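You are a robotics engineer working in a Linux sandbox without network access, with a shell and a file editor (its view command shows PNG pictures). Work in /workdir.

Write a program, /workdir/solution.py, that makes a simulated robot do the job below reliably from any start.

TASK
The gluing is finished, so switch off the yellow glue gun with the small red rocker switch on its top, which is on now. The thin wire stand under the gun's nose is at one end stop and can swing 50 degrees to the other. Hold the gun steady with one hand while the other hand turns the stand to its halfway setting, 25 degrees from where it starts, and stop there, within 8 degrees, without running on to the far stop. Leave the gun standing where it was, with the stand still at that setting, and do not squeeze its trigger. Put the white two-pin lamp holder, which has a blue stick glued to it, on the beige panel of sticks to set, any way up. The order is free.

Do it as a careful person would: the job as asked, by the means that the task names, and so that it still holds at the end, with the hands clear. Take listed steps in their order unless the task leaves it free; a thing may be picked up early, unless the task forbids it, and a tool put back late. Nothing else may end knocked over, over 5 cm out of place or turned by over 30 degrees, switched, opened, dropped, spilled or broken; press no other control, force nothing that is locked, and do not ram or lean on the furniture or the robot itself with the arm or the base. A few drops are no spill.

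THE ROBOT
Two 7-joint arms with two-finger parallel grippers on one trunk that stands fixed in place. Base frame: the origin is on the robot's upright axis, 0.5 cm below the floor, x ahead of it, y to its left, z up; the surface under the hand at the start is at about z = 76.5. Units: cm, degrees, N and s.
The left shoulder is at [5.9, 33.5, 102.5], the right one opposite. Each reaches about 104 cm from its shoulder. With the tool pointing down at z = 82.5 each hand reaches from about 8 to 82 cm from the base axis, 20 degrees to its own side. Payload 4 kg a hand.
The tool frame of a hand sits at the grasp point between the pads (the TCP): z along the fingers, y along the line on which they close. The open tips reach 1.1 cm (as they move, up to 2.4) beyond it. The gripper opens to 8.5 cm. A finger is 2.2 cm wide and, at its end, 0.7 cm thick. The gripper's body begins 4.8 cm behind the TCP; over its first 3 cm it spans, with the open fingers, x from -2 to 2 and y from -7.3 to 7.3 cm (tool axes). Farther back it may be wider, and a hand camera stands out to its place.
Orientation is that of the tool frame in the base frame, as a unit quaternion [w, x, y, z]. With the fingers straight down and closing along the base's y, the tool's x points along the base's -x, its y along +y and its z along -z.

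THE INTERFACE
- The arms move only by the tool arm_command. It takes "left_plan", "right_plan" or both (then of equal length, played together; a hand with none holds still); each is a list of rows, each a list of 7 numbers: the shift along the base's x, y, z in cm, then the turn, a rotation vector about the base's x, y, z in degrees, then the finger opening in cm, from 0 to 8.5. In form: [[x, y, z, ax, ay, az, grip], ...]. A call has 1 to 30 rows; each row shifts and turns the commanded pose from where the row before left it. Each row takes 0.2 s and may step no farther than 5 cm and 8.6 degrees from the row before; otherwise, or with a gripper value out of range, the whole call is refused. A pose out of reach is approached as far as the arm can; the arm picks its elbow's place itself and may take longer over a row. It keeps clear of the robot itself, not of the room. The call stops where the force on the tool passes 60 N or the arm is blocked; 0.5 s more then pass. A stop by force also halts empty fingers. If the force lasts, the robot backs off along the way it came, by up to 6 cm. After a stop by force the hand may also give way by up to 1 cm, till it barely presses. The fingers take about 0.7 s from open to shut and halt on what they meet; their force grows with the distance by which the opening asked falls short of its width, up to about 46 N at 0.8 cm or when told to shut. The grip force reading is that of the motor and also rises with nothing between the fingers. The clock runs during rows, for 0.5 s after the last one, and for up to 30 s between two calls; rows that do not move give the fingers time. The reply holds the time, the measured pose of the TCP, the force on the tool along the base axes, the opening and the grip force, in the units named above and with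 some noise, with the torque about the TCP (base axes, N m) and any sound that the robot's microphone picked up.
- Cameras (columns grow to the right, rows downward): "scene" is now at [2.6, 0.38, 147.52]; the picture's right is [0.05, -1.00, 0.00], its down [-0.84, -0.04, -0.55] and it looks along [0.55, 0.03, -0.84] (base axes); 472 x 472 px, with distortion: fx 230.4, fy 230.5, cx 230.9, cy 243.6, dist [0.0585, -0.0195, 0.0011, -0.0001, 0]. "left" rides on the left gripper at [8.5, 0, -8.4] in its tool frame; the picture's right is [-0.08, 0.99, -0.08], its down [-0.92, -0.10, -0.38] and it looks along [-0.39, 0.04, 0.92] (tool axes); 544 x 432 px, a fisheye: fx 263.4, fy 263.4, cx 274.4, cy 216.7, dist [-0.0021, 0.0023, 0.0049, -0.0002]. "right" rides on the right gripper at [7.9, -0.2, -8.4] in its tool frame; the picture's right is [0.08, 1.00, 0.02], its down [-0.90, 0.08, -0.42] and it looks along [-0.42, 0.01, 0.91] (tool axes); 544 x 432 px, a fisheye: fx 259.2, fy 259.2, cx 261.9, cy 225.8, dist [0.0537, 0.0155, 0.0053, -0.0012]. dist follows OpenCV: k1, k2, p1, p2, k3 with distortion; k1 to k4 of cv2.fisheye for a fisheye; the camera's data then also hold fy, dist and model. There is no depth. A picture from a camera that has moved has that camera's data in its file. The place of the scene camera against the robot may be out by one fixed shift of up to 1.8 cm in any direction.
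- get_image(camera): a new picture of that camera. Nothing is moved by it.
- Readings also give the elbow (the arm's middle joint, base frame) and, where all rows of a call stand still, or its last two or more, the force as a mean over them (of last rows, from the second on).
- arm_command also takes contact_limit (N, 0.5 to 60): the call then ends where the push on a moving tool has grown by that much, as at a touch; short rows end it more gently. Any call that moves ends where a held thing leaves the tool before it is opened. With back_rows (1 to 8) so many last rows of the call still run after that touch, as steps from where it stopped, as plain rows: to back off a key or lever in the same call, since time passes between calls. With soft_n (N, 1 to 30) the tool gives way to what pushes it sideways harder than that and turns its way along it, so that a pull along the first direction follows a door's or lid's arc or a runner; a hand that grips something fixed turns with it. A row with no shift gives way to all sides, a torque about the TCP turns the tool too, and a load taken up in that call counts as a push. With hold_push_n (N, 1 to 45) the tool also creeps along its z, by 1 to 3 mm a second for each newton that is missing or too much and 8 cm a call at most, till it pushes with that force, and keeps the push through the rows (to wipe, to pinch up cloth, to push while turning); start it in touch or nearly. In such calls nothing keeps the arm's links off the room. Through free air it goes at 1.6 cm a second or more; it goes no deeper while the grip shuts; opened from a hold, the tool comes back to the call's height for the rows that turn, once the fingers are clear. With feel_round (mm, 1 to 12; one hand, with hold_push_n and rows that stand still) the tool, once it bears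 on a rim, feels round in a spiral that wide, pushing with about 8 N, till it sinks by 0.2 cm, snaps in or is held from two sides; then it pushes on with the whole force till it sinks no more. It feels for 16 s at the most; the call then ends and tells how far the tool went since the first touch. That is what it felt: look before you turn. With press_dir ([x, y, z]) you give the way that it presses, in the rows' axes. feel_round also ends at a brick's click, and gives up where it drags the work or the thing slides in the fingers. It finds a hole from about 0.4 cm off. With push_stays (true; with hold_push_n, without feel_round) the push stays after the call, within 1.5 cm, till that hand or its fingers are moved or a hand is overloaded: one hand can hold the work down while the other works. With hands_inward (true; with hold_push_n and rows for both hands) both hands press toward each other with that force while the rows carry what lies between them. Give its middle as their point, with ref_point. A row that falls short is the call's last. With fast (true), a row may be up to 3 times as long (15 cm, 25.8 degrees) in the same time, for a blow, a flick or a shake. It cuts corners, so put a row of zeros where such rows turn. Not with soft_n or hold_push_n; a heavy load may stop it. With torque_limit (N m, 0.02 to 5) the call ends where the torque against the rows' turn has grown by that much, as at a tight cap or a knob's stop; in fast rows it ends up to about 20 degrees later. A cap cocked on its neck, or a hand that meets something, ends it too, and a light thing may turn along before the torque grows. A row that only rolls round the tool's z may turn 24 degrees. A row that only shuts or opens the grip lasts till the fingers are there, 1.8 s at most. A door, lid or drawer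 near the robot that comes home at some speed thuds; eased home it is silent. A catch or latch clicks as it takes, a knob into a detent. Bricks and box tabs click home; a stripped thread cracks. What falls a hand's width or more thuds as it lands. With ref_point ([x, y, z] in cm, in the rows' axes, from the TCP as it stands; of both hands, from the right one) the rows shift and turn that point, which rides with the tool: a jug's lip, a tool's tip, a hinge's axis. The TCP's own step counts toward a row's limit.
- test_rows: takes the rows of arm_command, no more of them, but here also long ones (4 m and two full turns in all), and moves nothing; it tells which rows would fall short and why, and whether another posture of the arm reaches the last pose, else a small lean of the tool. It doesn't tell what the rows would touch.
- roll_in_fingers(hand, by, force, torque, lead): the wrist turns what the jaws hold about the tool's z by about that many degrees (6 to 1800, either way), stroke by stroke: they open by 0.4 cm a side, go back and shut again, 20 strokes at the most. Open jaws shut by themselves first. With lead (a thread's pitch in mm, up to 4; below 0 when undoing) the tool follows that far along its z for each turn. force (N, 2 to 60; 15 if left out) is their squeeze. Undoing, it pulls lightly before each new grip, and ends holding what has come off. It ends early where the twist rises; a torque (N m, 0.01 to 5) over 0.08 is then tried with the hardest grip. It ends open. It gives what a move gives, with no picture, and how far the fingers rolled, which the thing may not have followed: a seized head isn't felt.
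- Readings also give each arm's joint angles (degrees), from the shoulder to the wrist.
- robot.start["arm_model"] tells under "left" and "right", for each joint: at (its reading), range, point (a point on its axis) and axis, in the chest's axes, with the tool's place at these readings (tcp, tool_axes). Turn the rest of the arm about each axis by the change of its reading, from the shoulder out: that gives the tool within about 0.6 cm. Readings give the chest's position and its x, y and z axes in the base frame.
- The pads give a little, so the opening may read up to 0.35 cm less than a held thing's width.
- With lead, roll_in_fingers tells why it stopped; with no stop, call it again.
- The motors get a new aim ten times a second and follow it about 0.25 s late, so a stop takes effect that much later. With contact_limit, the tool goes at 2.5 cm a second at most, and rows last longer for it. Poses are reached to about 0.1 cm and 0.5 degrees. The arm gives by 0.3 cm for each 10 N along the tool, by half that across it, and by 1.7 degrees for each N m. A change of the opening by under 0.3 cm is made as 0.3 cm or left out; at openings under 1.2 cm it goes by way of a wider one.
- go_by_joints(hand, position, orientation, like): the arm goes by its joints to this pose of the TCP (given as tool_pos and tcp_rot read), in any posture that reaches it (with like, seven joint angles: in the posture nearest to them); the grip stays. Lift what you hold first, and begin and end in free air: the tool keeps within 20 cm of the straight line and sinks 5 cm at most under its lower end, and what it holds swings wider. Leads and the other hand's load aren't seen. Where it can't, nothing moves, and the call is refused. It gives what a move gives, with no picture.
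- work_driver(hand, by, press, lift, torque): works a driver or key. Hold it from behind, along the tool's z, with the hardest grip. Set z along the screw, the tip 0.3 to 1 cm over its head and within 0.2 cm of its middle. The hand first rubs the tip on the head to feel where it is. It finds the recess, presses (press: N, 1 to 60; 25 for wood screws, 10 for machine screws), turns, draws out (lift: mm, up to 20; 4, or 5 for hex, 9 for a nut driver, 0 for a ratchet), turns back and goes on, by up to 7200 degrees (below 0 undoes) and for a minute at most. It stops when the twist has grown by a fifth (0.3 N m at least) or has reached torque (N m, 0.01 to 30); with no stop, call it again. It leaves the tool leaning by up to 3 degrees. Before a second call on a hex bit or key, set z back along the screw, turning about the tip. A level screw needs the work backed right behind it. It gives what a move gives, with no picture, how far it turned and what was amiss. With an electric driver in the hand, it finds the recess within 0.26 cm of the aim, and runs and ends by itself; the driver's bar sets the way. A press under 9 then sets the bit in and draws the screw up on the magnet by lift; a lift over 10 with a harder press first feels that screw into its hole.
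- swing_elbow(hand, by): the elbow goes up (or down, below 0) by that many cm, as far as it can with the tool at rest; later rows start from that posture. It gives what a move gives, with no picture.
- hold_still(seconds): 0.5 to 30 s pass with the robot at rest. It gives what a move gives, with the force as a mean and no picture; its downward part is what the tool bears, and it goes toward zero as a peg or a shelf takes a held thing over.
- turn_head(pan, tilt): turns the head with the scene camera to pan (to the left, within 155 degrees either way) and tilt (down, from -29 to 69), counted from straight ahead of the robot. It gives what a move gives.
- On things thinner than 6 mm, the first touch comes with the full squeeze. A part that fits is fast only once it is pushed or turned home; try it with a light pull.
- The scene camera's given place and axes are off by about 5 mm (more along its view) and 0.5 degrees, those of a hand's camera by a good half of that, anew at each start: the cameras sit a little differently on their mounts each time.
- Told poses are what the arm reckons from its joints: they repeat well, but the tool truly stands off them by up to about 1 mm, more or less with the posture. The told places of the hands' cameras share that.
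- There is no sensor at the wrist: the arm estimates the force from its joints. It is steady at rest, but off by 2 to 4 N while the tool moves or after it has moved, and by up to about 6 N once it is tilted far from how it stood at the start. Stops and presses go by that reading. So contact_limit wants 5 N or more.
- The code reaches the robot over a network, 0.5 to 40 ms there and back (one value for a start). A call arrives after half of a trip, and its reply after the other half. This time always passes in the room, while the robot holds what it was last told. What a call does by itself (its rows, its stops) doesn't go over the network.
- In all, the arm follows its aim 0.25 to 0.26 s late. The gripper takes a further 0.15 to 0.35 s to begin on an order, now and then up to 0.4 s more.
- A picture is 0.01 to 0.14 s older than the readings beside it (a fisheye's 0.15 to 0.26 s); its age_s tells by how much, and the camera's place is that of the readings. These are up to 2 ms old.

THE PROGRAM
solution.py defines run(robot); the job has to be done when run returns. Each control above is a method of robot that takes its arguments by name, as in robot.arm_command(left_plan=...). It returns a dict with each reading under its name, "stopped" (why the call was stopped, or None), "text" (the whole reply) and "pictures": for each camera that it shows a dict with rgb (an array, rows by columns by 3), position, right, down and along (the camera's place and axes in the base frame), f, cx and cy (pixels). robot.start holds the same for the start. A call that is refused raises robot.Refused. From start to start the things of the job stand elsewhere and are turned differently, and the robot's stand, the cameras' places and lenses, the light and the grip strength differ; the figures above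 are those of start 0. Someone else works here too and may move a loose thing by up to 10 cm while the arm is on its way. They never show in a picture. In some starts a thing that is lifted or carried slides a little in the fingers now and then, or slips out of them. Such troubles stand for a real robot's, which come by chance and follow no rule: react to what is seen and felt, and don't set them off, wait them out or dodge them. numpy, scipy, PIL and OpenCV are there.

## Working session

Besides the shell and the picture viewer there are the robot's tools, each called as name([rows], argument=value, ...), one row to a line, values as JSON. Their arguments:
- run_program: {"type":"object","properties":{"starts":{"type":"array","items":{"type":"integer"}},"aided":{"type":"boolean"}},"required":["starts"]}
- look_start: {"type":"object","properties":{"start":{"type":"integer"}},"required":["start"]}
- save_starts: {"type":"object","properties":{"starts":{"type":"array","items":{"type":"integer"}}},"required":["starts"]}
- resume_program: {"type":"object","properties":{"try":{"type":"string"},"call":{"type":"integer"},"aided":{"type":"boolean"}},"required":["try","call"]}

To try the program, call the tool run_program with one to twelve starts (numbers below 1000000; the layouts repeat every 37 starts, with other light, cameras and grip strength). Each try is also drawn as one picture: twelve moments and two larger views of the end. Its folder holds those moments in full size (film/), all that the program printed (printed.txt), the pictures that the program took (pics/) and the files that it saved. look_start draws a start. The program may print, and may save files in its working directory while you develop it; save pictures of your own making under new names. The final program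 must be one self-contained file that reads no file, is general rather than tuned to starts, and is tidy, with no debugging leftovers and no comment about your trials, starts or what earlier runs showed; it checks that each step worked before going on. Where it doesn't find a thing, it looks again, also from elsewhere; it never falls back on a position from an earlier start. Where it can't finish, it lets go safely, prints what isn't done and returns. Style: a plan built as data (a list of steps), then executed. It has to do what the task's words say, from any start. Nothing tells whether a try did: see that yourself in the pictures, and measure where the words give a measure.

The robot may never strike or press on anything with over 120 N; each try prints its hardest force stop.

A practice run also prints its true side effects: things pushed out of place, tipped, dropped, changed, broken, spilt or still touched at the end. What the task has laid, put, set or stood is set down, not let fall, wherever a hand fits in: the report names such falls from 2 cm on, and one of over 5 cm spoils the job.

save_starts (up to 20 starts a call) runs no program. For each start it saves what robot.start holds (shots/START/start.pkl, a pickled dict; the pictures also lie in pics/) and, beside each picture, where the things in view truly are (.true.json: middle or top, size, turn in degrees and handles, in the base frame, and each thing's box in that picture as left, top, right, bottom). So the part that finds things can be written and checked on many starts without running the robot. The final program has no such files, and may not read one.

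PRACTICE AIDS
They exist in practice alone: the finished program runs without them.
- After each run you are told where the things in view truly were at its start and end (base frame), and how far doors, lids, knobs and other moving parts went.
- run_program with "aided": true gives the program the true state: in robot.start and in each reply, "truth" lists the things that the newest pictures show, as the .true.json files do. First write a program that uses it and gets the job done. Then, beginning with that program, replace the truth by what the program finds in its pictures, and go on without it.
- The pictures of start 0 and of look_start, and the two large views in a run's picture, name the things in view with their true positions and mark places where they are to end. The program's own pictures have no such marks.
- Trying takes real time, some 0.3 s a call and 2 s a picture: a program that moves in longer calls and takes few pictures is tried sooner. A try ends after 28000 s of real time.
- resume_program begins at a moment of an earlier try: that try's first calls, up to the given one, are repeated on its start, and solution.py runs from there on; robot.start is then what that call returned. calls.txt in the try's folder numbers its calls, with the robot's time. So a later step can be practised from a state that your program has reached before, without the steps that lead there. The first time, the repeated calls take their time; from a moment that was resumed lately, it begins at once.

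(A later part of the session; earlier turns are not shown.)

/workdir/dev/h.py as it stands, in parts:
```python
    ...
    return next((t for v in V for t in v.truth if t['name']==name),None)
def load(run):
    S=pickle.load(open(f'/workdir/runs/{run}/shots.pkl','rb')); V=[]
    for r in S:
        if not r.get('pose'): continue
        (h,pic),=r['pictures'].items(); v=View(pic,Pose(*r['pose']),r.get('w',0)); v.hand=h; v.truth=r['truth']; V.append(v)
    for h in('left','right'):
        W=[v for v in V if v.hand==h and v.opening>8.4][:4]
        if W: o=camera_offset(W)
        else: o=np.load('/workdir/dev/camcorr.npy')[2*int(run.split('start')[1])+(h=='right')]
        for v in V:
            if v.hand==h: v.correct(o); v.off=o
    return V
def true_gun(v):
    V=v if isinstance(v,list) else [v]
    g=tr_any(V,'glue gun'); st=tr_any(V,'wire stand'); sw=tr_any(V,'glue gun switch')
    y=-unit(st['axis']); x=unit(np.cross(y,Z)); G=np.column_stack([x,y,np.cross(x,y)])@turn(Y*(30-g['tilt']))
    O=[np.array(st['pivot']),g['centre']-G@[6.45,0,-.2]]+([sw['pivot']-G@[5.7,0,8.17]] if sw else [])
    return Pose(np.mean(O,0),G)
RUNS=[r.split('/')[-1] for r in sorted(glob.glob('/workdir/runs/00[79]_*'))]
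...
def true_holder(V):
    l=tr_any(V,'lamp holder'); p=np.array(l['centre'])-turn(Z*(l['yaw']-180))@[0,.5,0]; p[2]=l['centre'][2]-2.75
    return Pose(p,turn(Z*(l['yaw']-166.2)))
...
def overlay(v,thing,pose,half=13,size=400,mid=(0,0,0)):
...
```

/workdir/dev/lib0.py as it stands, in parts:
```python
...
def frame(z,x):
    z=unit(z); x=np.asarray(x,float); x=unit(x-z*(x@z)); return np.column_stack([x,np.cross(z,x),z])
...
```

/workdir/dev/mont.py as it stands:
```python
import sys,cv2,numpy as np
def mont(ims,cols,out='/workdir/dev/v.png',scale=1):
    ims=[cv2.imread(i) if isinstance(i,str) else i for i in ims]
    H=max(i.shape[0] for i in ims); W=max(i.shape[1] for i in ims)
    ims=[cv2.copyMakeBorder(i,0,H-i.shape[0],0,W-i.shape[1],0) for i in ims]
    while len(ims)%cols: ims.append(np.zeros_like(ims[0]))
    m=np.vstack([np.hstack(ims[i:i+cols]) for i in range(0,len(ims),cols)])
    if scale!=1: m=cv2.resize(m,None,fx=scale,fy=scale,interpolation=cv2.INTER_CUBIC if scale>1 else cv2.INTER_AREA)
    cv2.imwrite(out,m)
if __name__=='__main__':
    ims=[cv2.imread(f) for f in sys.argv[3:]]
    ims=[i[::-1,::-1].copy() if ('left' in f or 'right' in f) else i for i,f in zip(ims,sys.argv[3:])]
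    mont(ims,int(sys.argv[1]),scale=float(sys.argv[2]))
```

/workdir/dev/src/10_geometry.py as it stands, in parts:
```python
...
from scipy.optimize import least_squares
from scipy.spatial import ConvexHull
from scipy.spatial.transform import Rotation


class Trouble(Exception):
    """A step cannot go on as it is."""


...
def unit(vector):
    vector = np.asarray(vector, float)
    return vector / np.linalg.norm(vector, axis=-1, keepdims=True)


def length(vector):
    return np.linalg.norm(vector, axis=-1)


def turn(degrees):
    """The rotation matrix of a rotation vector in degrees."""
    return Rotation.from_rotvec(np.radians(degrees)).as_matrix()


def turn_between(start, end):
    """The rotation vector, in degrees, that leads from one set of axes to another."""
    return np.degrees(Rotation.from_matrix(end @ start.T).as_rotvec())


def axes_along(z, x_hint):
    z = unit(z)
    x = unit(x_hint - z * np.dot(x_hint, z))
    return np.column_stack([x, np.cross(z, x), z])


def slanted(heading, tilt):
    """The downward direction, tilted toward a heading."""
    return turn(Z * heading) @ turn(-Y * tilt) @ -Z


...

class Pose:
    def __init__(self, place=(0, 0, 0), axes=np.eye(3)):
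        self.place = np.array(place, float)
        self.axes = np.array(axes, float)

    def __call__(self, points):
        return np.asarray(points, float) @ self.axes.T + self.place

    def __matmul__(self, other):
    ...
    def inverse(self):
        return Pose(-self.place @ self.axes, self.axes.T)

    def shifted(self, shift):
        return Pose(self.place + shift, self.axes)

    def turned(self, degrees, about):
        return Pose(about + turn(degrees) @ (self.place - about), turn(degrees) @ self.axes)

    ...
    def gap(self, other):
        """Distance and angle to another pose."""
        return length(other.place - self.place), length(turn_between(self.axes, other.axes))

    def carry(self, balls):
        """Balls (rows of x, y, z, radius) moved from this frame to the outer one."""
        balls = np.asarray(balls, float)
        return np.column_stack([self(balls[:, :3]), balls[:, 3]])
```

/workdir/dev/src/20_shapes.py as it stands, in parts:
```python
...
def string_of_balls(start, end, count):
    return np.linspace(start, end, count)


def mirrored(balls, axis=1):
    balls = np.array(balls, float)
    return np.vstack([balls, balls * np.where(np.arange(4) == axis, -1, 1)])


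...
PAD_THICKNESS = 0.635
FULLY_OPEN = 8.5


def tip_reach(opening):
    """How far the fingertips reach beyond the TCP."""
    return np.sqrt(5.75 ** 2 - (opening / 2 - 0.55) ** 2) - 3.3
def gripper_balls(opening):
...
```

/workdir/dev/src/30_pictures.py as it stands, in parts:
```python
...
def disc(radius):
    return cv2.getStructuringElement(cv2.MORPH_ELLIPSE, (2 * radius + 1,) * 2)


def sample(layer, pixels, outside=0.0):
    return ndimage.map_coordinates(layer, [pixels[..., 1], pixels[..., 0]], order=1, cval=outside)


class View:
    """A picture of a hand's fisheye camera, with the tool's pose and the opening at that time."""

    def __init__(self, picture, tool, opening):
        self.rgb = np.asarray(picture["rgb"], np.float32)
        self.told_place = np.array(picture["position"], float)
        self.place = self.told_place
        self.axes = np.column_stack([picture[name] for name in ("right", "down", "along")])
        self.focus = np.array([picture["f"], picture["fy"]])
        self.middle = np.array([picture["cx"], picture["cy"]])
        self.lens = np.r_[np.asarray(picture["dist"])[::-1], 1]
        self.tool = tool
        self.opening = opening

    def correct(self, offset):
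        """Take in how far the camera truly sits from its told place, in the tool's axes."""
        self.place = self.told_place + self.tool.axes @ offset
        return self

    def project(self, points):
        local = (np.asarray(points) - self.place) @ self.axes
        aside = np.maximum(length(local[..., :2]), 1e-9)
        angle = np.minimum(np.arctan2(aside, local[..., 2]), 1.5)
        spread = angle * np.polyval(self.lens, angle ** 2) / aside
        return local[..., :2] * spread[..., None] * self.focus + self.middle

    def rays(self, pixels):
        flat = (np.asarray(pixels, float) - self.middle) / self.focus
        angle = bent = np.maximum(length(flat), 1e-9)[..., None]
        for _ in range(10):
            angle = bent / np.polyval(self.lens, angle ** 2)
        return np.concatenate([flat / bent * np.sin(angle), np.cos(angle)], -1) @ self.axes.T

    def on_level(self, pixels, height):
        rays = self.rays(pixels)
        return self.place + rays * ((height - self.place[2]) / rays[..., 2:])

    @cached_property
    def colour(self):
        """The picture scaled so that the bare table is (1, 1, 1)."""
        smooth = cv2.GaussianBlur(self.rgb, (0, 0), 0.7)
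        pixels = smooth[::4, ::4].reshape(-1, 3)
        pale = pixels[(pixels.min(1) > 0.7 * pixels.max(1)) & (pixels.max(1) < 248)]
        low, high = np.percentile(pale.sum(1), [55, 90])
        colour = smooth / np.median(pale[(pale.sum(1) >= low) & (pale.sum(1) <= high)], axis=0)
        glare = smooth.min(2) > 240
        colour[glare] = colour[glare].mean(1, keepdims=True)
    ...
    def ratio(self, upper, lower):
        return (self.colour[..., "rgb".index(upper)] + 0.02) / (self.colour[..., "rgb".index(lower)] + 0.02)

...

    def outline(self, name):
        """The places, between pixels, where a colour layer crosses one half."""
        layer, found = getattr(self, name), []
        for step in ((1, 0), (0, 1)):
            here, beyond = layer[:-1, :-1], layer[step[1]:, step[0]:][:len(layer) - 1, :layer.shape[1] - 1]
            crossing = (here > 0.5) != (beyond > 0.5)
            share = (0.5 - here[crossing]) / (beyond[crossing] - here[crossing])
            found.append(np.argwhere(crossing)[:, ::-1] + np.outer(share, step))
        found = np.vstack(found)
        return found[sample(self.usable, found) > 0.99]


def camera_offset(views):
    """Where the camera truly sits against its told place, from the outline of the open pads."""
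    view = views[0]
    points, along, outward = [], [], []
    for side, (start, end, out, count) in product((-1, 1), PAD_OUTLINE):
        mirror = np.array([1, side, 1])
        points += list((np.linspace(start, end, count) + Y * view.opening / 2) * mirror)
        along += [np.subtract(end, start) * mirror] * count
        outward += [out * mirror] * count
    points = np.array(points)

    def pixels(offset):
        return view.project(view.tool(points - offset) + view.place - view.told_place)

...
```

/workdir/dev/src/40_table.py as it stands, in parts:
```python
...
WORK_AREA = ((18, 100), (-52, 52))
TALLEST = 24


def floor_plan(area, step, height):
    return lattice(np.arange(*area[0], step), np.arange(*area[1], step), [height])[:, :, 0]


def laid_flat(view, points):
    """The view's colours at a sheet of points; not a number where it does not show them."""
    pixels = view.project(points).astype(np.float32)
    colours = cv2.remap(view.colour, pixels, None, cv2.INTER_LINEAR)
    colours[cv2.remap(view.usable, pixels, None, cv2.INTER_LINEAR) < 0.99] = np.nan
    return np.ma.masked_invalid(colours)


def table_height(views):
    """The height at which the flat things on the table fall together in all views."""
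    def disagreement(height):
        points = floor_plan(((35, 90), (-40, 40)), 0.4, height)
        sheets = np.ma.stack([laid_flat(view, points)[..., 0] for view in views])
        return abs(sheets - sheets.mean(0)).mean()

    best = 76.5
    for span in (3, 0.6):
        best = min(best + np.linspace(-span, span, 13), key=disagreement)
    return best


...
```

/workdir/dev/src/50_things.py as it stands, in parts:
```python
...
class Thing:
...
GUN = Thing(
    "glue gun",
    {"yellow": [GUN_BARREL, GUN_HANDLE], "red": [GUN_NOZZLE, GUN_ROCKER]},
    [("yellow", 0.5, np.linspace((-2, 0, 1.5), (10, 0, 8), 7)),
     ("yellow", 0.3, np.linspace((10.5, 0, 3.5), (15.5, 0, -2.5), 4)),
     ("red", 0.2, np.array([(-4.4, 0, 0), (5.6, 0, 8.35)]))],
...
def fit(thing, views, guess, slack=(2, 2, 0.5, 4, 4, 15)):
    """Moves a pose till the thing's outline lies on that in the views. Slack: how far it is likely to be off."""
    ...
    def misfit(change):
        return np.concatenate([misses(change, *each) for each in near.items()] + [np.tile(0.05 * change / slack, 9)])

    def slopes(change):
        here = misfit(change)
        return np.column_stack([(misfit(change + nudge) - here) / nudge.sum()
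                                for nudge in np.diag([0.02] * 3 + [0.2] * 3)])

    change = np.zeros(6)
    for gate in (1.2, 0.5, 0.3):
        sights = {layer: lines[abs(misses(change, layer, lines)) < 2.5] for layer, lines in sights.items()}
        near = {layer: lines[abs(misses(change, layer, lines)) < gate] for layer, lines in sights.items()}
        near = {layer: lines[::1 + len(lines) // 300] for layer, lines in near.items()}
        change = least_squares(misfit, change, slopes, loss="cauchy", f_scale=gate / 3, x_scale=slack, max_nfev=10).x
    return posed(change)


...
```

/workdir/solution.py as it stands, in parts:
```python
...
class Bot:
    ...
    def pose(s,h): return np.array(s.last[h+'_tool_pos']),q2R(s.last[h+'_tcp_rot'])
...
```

```bash
cd /workdir/dev && python3 - <<'E'
p='src/30_pictures.py'; s=open(p).read()
a=s.index('class View:'); b=s.index('    def project(self')
s=s[:a]+'''class View:
    """A picture of a hand's fisheye camera, with the tool's pose and the opening at that time."""

    def __init__(self, picture, hand, tool, opening):
        self.rgb = np.asarray(picture["rgb"], np.float32)
        self.place = np.array(picture["position"], float)
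        self.axes = np.column_stack([picture[name] for name in ("right", "down", "along")])
        self.told_mount = tool.inverse() @ Pose(self.place, self.axes)
        self.focus = np.array([picture["f"], picture["fy"]])
        self.middle = np.array([picture["cx"], picture["cy"]])
        self.lens = np.r_[np.asarray(picture["dist"])[::-1], 1]
        self.hand = hand
        self.tool = tool
        self.opening = opening

    def correct(self, fault):
        """Takes in how the camera truly sits against its told place, as a pose in the tool's frame."""
        camera = self.tool @ fault @ self.told_mount
        self.place, self.axes = camera.place, camera.axes
        return self

'''+s[b:]
s=s.replace('''    view = views[0]
    points, along''','''    view = views[0].correct(Pose())
    points, along''').replace("view.project(view.tool(points - offset) + view.place - view.told_place)","view.project(view.tool(points - offset))")
open(p,'w').write(s)
p='src/40_table.py'; s=open(p).read()
s=s.replace('''def table_height(views):''','''def rough_table_height(views):''').replace('''    best = 76.5
    for span in (3, 0.6):
        best = min(best + np.linspace(-span, span, 13), key=disagreement)
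    return best
''','''    return min(np.arange(73.5, 79.6, 0.5), key=disagreement)


def calibrate(views):
    """The table's height and the fault of each camera's mount. The views are corrected by it."""
    offsets = {hand: Pose(camera_offset([view for view in views if view.hand == hand])) for hand in HANDS}

    def correct_all(values):
        faults = {hand: Pose(axes=turn(angles)) @ offsets[hand] for hand, angles in zip(HANDS, (values[:3], values[3:6]))}
        for view in views:
            view.correct(faults[view.hand])
        return faults

    correct_all(np.zeros(7))
    points = floor_plan(((30, 100), (-55, 55)), 0.25, rough_table_height(views))
    sheets = np.ma.stack([laid_flat(view, points)[..., 0] for view in views])
    usual = np.ma.median(sheets, axis=0).filled(1)
    agreeing = ndimage.uniform_filter(abs(sheets - usual).filled(1), (0, 13, 13)) < 0.15
    edges = (ndimage.gaussian_gradient_magnitude(usual, 1) > 0.1) & (agreeing.sum(0) >= 4)
    points, agreeing = points[edges], agreeing[:, edges]
    layers = [cv2.GaussianBlur(view.colour[..., 0], (0, 0), 1) for view in views]

    def misfit(values):
        correct_all(values)
        seen = np.array([sample(layer, view.project(points + Z * values[6])) for view, layer in zip(views, layers)])
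        return np.r_[(seen - np.average(seen, 0, agreeing))[agreeing], 0.1 * values]

    values = least_squares(misfit, np.zeros(7), slopes(misfit, [0.03] * 7), loss="cauchy", f_scale=0.1, max_nfev=15).x
    return points[0, 2] + values[6] - STICK_THICKNESS / 2, correct_all(values)
''').replace("TALLEST = 24\n","TALLEST = 24\nSTICK_THICKNESS = 0.2\n")
open(p,'w').write(s)
p='src/10_geometry.py'; s=open(p).read()
s=s.replace('''class Pose:''','''def slopes(function, nudges):
    """The derivatives of a function, by steps of the given sizes."""
    def derivatives(values):
        here = function(values)
        return np.column_stack([(function(values + nudge) - here) / nudge.sum() for nudge in np.diag(nudges)])
    return derivatives


class Pose:''').replace('''class Trouble(Exception):''','''HANDS = ("left", "right")


class Trouble(Exception):''').replace("import Rotation\n\n\nHANDS","import Rotation\n\nHANDS")
open(p,'w').write(s)
p='src/50_things.py'; s=open(p).read()
a=s.index('    def slopes(change):'); b=s.index('    change = np.zeros(6)')
s=s[:a]+s[b:]
s=s.replace('''least_squares(misfit, change, slopes, loss="cauchy", f_scale=gate / 3, x_scale=slack, max_nfev=10).x''','''least_squares(misfit, change, slopes(misfit, [0.02] * 3 + [0.2] * 3),
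                               loss="cauchy", f_scale=gate / 3, x_scale=slack, max_nfev=10).x''')
open(p,'w').write(s)
p='h.py'; s=open(p).read()
a=s.index('def load(run)'); b=s.index('def true_gun')
s=s[:a]+'''class VL(list): pass
def load(run,n=9):
    import os
    S=pickle.load(open(f'/workdir/runs/{run}/shots.pkl','rb')); V=VL()
    for r in S:
        if not r.get('pose'): continue
        (h,pic),=r['pictures'].items(); v=View(pic,h,Pose(*r['pose']),r.get('w',0)); v.truth=r.get('truth',[]); V.append(v)
    if run in('006_start2','008_start2'): run='007_start2'
    c=f'/workdir/dev/cal_{run}.pkl'
    if not os.path.exists(c):
        t,F=calibrate(V[:n]); pickle.dump((t,{h:(f.place,f.axes) for h,f in F.items()}),open(c,'wb'))
    V.table,F=pickle.load(open(c,'rb')); V.faults={h:Pose(*f) for h,f in F.items()}
    for v in V: v.correct(V.faults[v.hand])
    return V
def err(P,T,pt=(0,0,0)): return np.r_[T.inverse()(P(pt))-pt,turn_between(T.axes,P.axes)@T.axes]
'''+s[b:]
open(p,'w').write(s)
E
cat > t12.py <<'E'
from h import *
for r in RUNS[int(sys.argv[1])::2]:
    t0=time.time(); V=load(r); T=true_gun(V)
    print(r,round(V.table-true_holder(V).place[2],2),*[turn_between(np.eye(3),f.axes) for f in V.faults.values()],round(time.time()-t0,1))
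    print('    far',err(fit(GUN,V[:9],T),T),'close',err(fit(GUN,V[9:12],T),T))
E
export OMP_NUM_THREADS=1 OPENBLAS_NUM_THREADS=1; rm -f cal_*; python3 t12.py 0 > a.txt & python3 t12.py 1 > b.txt; wait; cat a.txt b.txt
```

```text
007_start2 -0.06 [ 0.69 -0.16  0.16] [-0.17 -0.67 -0.16] 1.9
    far [-0.55  0.   -0.18  0.5  -1.77  0.99] close [-0.29  0.05 -0.06  0.07  1.41  0.43]
009_start13 -0.18 [ 0.11 -0.18  0.1 ] [-0.18  0.05 -0.1 ] 2.2
    far [-0.14 -0.02 -0.17 -0.21  0.49  0.38] close [-0.06  0.04 -0.07 -0.23  0.17  0.01]
009_start18 -0.15 [-0.24 -0.26 -0.21] [-0.32  0.28 -0.15] 1.6
    far [-0.05 -0.17 -0.09  0.36 -0.32  0.37] close [ 0.11 -0.03 -0.28 -0.42 -0.33 -0.13]
009_start26 -0.21 [ 0.13  1.13 -0.26] [ 1.1   0.17 -0.27] 1.8
    far [-0.24  0.69  0.25  0.44  0.28  0.64] close [-0.03  0.4   0.22  2.27 -0.02  0.64]
009_start35 -0.16 [-0.04  0.69 -0.13] [ 0.55  0.46 -0.11] 1.6
    far [ 0.14  0.58 -0.04  1.93 -1.23  0.56] close [0.1  0.1  0.19 1.09 0.08 0.29]
009_start6 -0.19 [ 0.35 -0.21  0.11] [-0.12 -0.19 -0.11] 1.8
    far [-0.29 -0.05 -0.37  0.21 -0.8  -0.04] close [-0.06  0.04  0.23  0.21  0.04  0.14]
007_start5 -0.23 [ 0.3  -0.36  0.02] [-0.56 -0.08 -0.23] 1.9
    far [-0.04 -0.19 -0.35 -0.04 -0.21  0.11] close [-0.16 -0.04 -0.22  0.06  0.54  0.27]
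009_start16 -0.42 [ 0.19 -0.49  0.08] [-0.63 -0.14 -0.25] 2.0
    far [-0.15 -0.45 -0.52 -0.53  0.43  0.32] close [-0.17 -0.13 -0.05  0.78  0.97  1.36]
009_start21 -0.35 [-0.08  0.72  0.13] [ 0.6   0.15 -0.17] 1.9
    far [-0.05  0.48 -0.04  1.15 -0.58  0.21] close [ 0.03  0.09  0.93  1.05 -2.13 -0.09]
009_start3 -0.14 [-0.01  1.11 -0.13] [ 1.24  0.38 -0.04] 1.7
    far [-0.3   0.62  0.45 -0.3   2.25  2.18] close [ 0.11  0.33 -0.04  1.32 -0.33  0.25]
009_start36 -0.17 [0.35 0.77 0.08] [ 0.47 -0.05 -0.05] 1.8
    far [-0.26  0.49 -0.32  1.18 -0.76 -0.76] close [ 0.09  0.35 -0.23  1.1   0.33 -0.33]
009_start7 -0.23 [ 0.51 -0.6   0.4 ] [-0.54 -0.3  -0.15] 1.7
    far [-0.07 -0.19 -0.53 -0.52  0.65  0.47] close [-0.16 -0.08 -0.07 -0.08  0.46  0.21]
```

```bash
cd /workdir/dev && python3 - <<'E'
p='src/40_table.py'; s=open(p).read()
s=s.replace("""    edges = (ndimage.gaussian_gradient_magnitude(usual, 1) > 0.1) & (agreeing.sum(0) >= 4)
""","""    edges = ndimage.maximum_filter(ndimage.gaussian_gradient_magnitude(usual, 1) > 0.1, 9) & (agreeing.sum(0) >= 4)
""")
open(p,'w').write(s)
E
export OMP_NUM_THREADS=1 OPENBLAS_NUM_THREADS=1; rm -f cal_*; python3 t12.py 0 > a.txt & python3 t12.py 1 > b.txt; wait; cat a.txt b.txt
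```

```text
007_start2 -0.12 [ 0.12 -0.04 -0.04] [-0.1  -0.21 -0.2 ] 2.7
    far [-0.11  0.21 -0.07  0.75 -1.89 -0.11] close [-0.05  0.06 -0.12  0.03  0.49  0.06]
009_start13 -0.15 [ 0.04 -0.12  0.09] [-0.11  0.13 -0.11] 2.6
    far [-0.11  0.02 -0.12  0.03  0.4   0.38] close [-0.02  0.06 -0.12 -0.11  0.1   0.07]
009_start18 -0.14 [-0.01 -0.03 -0.2 ] [-0.05  0.08 -0.05] 2.5
    far [-0.19  0.02 -0.16  0.88 -0.77  0.38] close [ 0.07  0.1  -0.31  0.12  0.11 -0.  ]
009_start26 -0.19 [ 0.08  0.27 -0.24] [ 0.48  0.03 -0.37] 3.7
    far [-0.13  0.02  0.13 -1.72  0.07  0.95] close [-0.08  0.13  0.04  1.36  0.15  0.84]
009_start35 -0.19 [ 0.11  0.34 -0.09] [ 0.07  0.25 -0.14] 3.6
    far [ 0.02  0.35 -0.25  1.5  -0.7   0.72] close [-0.03  0.03  0.1   0.68  0.35  0.31]
009_start6 -0.19 [ 0.26 -0.26  0.03] [-0.19 -0.03 -0.07] 3.4
    far [-0.2  -0.03 -0.41  0.05 -0.72 -0.16] close [-0.1  -0.    0.2  -0.06  0.01  0.06]
007_start5 -0.14 [ 0.19 -0.04  0.01] [-0.27  0.02 -0.18] 3.8
    far [-0.04 -0.02 -0.23  0.39 -0.02  0.21] close [-0.1   0.06 -0.18  0.62  0.45  0.28]
009_start16 -0.25 [-0.06  0.01 -0.02] [-0.16 -0.02 -0.16] 4.0
    far [-0.1  -0.16 -0.22  0.17  0.48  0.45] close [-0.05 -0.02  0.08  1.39  0.2   1.04]
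009_start21 -0.33 [-0.1   0.19  0.15] [ 0.11  0.01 -0.22] 2.9
    far [-0.05  0.17 -0.2   0.74 -0.74  0.26] close [-0.04 -0.07  0.89  0.79 -1.94 -0.01]
009_start3 -0.23 [ 0.11  0.26 -0.27] [ 0.4   0.17 -0.29] 3.5
    far [-0.48  0.04  0.05 -0.74  1.22  2.24] close [-0.01  0.09 -0.18  0.28  0.07  0.33]
009_start36 -0.19 [ 0.12  0.09 -0.05] [-0.06  0.02 -0.17] 2.9
    far [-0.21  0.07 -0.45  0.2  -0.23 -0.21] close [ 0.06  0.08 -0.14  0.16  0.08 -0.6 ]
009_start7 -0.13 [ 0.34 -0.23  0.44] [-0.18 -0.07  0.02] 4.0
    far [-0.02  0.02 -0.31  0.27  0.64  0.58] close [-0.06  0.02 -0.05  0.43  0.3   0.24]
```

```bash
cd /workdir/dev && sed -i 's| - STICK_THICKNESS / 2||; /^STICK_THICKNESS/d' src/40_table.py && rm -f cal_*
cat > t13.py <<'E'
from h import *
ims=[]
for r in sys.argv[1:]:
  V=load(r); T=true_gun(V)
  for i in(9,10,11):
    v=V[i]; p=T((6,0,2)); c=v.project(p); s=260*13/length(v.place-p); k=250/s
    im=overlay(v,GUN,T,13,500,(6,0,2))
    for q in v.outline('yellow'): cv2.circle(im,tuple(((q-c)*k+250).astype(int)),1,(0,0,255),-1)
    ims.append(im)
mont(ims,3)
E
python3 t13.py 009_start21 009_start18
```

```text
(no output)
```

View /workdir/dev/v.png

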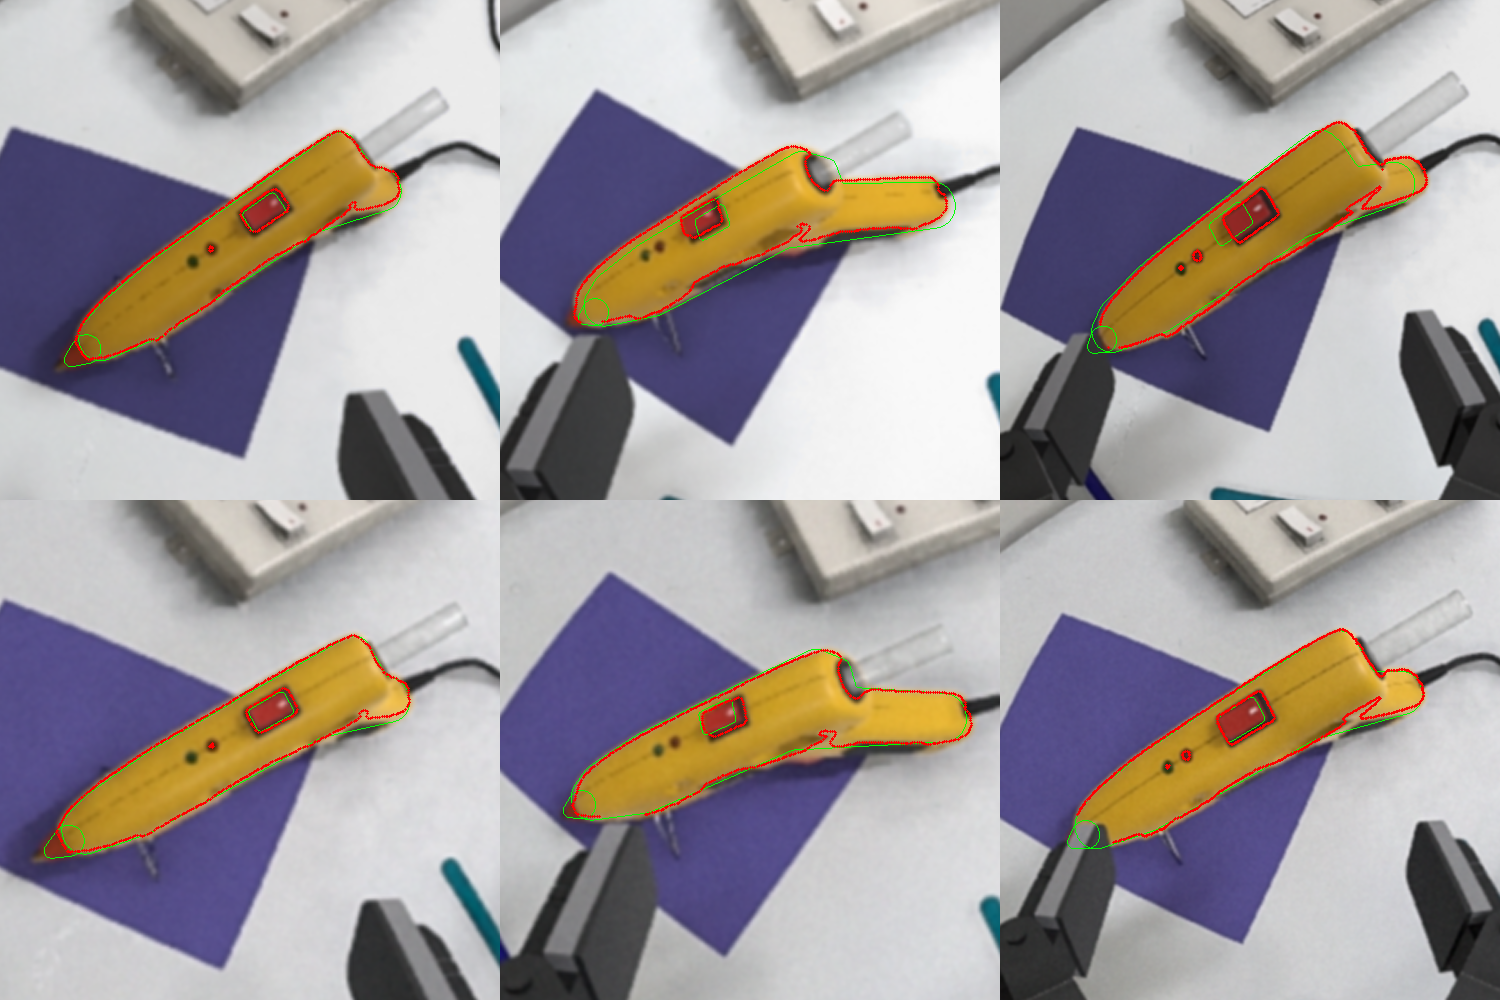

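```bash
cd /workdir/dev
python3 - <<'E'
p='src/20_shapes.py'; s=open(p).read()
s=s.rstrip('\n')+'''


def hand_balls(opening):
    wrist = string_of_balls((0, 0, -11, 4), (0, 0, -WRIST_TO_TCP, 4.7), 8)
    camera = string_of_balls((4.5, 0, -12, 2.2), (8.2, 0, -8.6, 2.6), 3)
    return np.vstack([gripper_balls(opening), wrist, camera, mirrored([(5, 2.3, -17, 2.5)])])


def swept(balls, route):
    """The places of balls all along a route of poses: places by balls by 3."""
    places = [route[0](balls[:, :3])[None]]
    for start, end in zip(route, route[1:]):
        distance, angle = start.gap(end)
        shares = np.linspace(0, 1, 2 + int(distance / 1.5 + angle / 8))[1:, None]
        turned = balls[:, :3] @ start.axes.T @ turn(-shares * turn_between(start.axes, end.axes))
        places.append(turned + (start.place + shares * (end.place - start.place))[:, None])
    return np.concatenate(places)


'''
s=s.replace("FULLY_OPEN = 8.5\n","""FULLY_OPEN = 8.5
WRIST_TO_TCP = 30.95
WRIST_REACH = 72.7
SHOULDERS = {"left": np.array([5.9, 33.5, 102.5]), "right": np.array([5.6, -33.4, 102.5])}
""")
open(p,'w').write(s)

p='src/10_geometry.py'; s=open(p).read()
s=s.replace('''    def turned(self, degrees, about):''','''    def backed(self, distance):
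        return self.shifted(-distance * self.axes[:, 2])

    def turned(self, degrees, about):''').replace("from scipy.spatial import ConvexHull\n","from scipy.spatial.distance import cdist\n")
open(p,'w').write(s)

p='src/30_pictures.py'; s=open(p).read()
s=s.replace('''    """A picture of a hand's fisheye camera, with the tool's pose and the opening at that time."""

    def __init__(self, picture, hand, tool, opening):''','''    """A picture of a hand's fisheye camera, with how the hands stood at that time."""

    def __init__(self, picture, hand, tool, opening, other_hand):''').replace('''        self.opening = opening

''','''        self.opening = opening
        self.other_hand = other_hand

''',1)
a=s.index('    @cached_property\n    def own_hand'); b=s.index('    def outline')
s=s[:a]+'''    def hidden_by(self, balls):
        mask = np.zeros(self.rgb.shape[:2], np.uint8)
        balls = balls[unit(balls[:, :3] - self.place) @ self.axes[:, 2] > 0.2]
        for pixel, ball in zip(self.project(balls[:, :3]), balls):
            radius = self.focus[0] * np.arcsin(min(1, 1.15 * ball[3] / length(ball[:3] - self.place)))
            cv2.circle(mask, tuple(int(value) for value in pixel), int(radius), 1, -1)
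        return mask

    @cached_property
    def usable(self):
        """Where the picture shows the room, not the hands or the rim of the lens."""
        hands = self.hidden_by(np.vstack([self.tool.carry(gripper_balls(self.opening)), self.other_hand]))
        hands |= cv2.dilate(hands, disc(14)) & (self.colour.max(2) < 0.3) & (self.ratio("b", "g") < 1.25)
        rim = cv2.morphologyEx((self.rgb.max(2) < 12).astype(np.uint8), cv2.MORPH_OPEN, disc(4))
        return 1 - (cv2.dilate(hands, disc(3)) | cv2.dilate(rim, disc(8))).astype(np.float32)

'''+s[b:]
open(p,'w').write(s)
p='h.py'; s=open(p).read()
s=s.replace("r.get('w',0)); v.truth","r.get('w',0),r.get('other',np.zeros((0,4)))); v.truth")
open(p,'w').write(s)
E
cat > src/60_arms.py <<'E'
# ------------------------------------------------------------------------------------------ the arms

class Arms:
    """The robot's controls, in terms of poses."""

    def __init__(self, robot):
        self.robot = robot
        self.reading = robot.start
        self.opening = dict.fromkeys(HANDS, FULLY_OPEN)
        self.faults = dict.fromkeys(HANDS, Pose())

    def tool(self, hand):
        axes = Rotation.from_quat(np.roll(self.reading[f"{hand}_tcp_rot"], -1)).as_matrix()
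        return Pose(self.reading[f"{hand}_tool_pos"], axes)

    def width(self, hand):
        return self.reading[f"{hand}_gripper_width"]

    def other_hand(self, hand):
        other, = set(HANDS) - {hand}
        return self.tool(other).carry(hand_balls(self.width(other)))

    def play(self, hand, rows, **limits):
        """Plays rows of shifts and turns; tells whether they ran to their end."""
        rows = [[*map(float, row), float(self.opening[hand])] for row in rows]
        for first in range(0, len(rows), 30):
            self.reading = self.robot.arm_command(**{f"{hand}_plan": rows[first:first + 30]}, **limits)
            if self.reading["stopped"]:
                return False
        return True

    def rows_along(self, hand, route, step):
        rows = []
        for start, end in zip([self.tool(hand), *route], route):
            distance, angle = start.gap(end)
            count = 1 + int(max(distance / step, angle / min(8, 4 * step)))
            rows += [np.r_[end.place - start.place, turn_between(start.axes, end.axes)] / count] * count
        return rows

    def move(self, hand, *route, step=4):
        if not self.play(hand, self.rows_along(hand, route, step)):
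            raise Trouble(f"the {hand} hand was stopped: {self.reading['stopped']}")
        distance, angle = self.tool(hand).gap(route[-1])
        if distance > 1 or angle > 5:
            raise Trouble(f"the {hand} hand fell short")

    def touches(self, hand, goal, force, step=0.5):
        """Feels its way toward a pose; tells whether it met something."""
        return not self.play(hand, self.rows_along(hand, [goal], step), contact_limit=force)

    def grip(self, hand, opening):
        if opening != self.opening[hand]:
            self.opening[hand] = opening
            self.play(hand, np.zeros((2, 6)))
        return self.width(hand)

    def take_posture(self, hand, pose, joints):
        orientation = np.roll(Rotation.from_matrix(pose.axes).as_quat(), 1)
        self.reading = self.robot.go_by_joints(hand=hand, position=pose.place.tolist(),
                                               orientation=orientation.tolist(), like=joints)

    def look(self, hand):
        self.reading = self.robot.hold_still(seconds=0.5)
        picture = self.robot.get_image(camera=hand)["pictures"][hand]
        return View(picture, hand, self.tool(hand), self.width(hand), self.other_hand(hand)).correct(self.faults[hand])


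E
cat > rec.py <<'E'


# ---- DEV RECORDER
import pickle as _pk
_SH=[]
np.set_printoptions(precision=2,suppress=True,linewidth=170)
def _look(self,hand):
    self.reading=self.robot.hold_still(seconds=0.5)
    r=self.robot.get_image(camera=hand); T=self.tool(hand)
    r['pose']=(T.place,T.axes); r['w']=self.width(hand); r['other']=self.other_hand(hand); _SH.append(r)
    v=View(r['pictures'][hand],hand,T,r['w'],r['other']).correct(self.faults[hand]); v.truth=r.get('truth',[]); v.n=len(_SH)-1
    return v
Arms.look=_look
def _tr(name):
    return next((t for r in _SH[::-1] for t in r.get('truth',[]) if t['name']==name),None)
_run=run
def run(robot):
    try: _run(robot)
    finally: _pk.dump(_SH,open('shots.pkl','wb'))
E
cat > ex6.py <<'E'
def run(robot):
    A=Arms(robot)
    for h in HANDS:
        T=A.tool(h); A.move(h,Pose([*T.place[:2],114],T.axes))
    LP=lambda x,y,z,hd,t:Pose((x,y,z),axes_along(slanted(hd,t),X))
    RP=lambda x,y,z,hd,t:Pose((x,y,z),axes_along(slanted(hd,t),-Y))
    A.take_posture('right',RP(55,-42,112,50,30),[0,20,0,80,0,60,-90])
    A.take_posture('left',LP(50,38,112,-25,30),[0,20,0,80,0,60,0])
    for P in(RP(38,-16,112,55,30),RP(70,-18,110,65,25),RP(55,-42,112,65,35)):
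        A.move('right',P); A.look('right'); print(A.reading['right_joint angles'],end='')
    for P in(LP(50,38,112,-25,30),LP(34,20,112,-10,28),LP(46,0,112,-15,25),LP(68,2,110,-20,28),LP(72,24,110,-20,25)):
        A.move('left',P); A.look('left'); print(A.reading['left_joint angles'][4:],end='')
    g=_tr('glue gun'); R=turn(Z*(g['yaw']+179.2)); G=Pose(np.array(g['centre'])-R@[6.45,0,-.2],R)
    for p,hd,t in(((-5,-11,19),50,42),((10,-13,19),85,42),((3,-7,13),70,42)):
        A.move('left',G@Pose(p,axes_along(slanted(hd,t),Z))); A.look('left')
    A.move('left',G@Pose((0,-5,4),axes_along(slanted(55,28),Z))); A.look('left')
    A.move('left',G@Pose((0,-7,21),axes_along(slanted(55,28),Z)))
    L=np.array(_tr('lamp holder')['centre'])
    for p,hd,t,x in(((-12,6,21),-20,32,X),((0,0,21),0,18,-Y),((-1,0,11),0,14,-Y)):
        A.move('left',Pose(L+p,axes_along(slanted(hd,t),x))); A.look('left')
    e=np.radians(52)
    for lean in range(25):
        P=(G@Pose((13.5,0,0),axes_along([-np.cos(e),np.tan(np.radians(lean)),-np.sin(e)],np.array([np.sin(e),0,-np.cos(e)])))).backed(.7)
        if length(P.backed(30.95).place-SHOULDERS['right'])<71: break
    A.move('right',P.backed(12).shifted(Z*12-X*3),P.backed(12)); A.look('right')
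E
cat src/*.py ex6.py rec.py > ../solution.py; df -h /workdir | tail -1; du -sh ../runs
```

```text
/dev/vda        252G  1.9G   80G   3% /
402M	../runs
```

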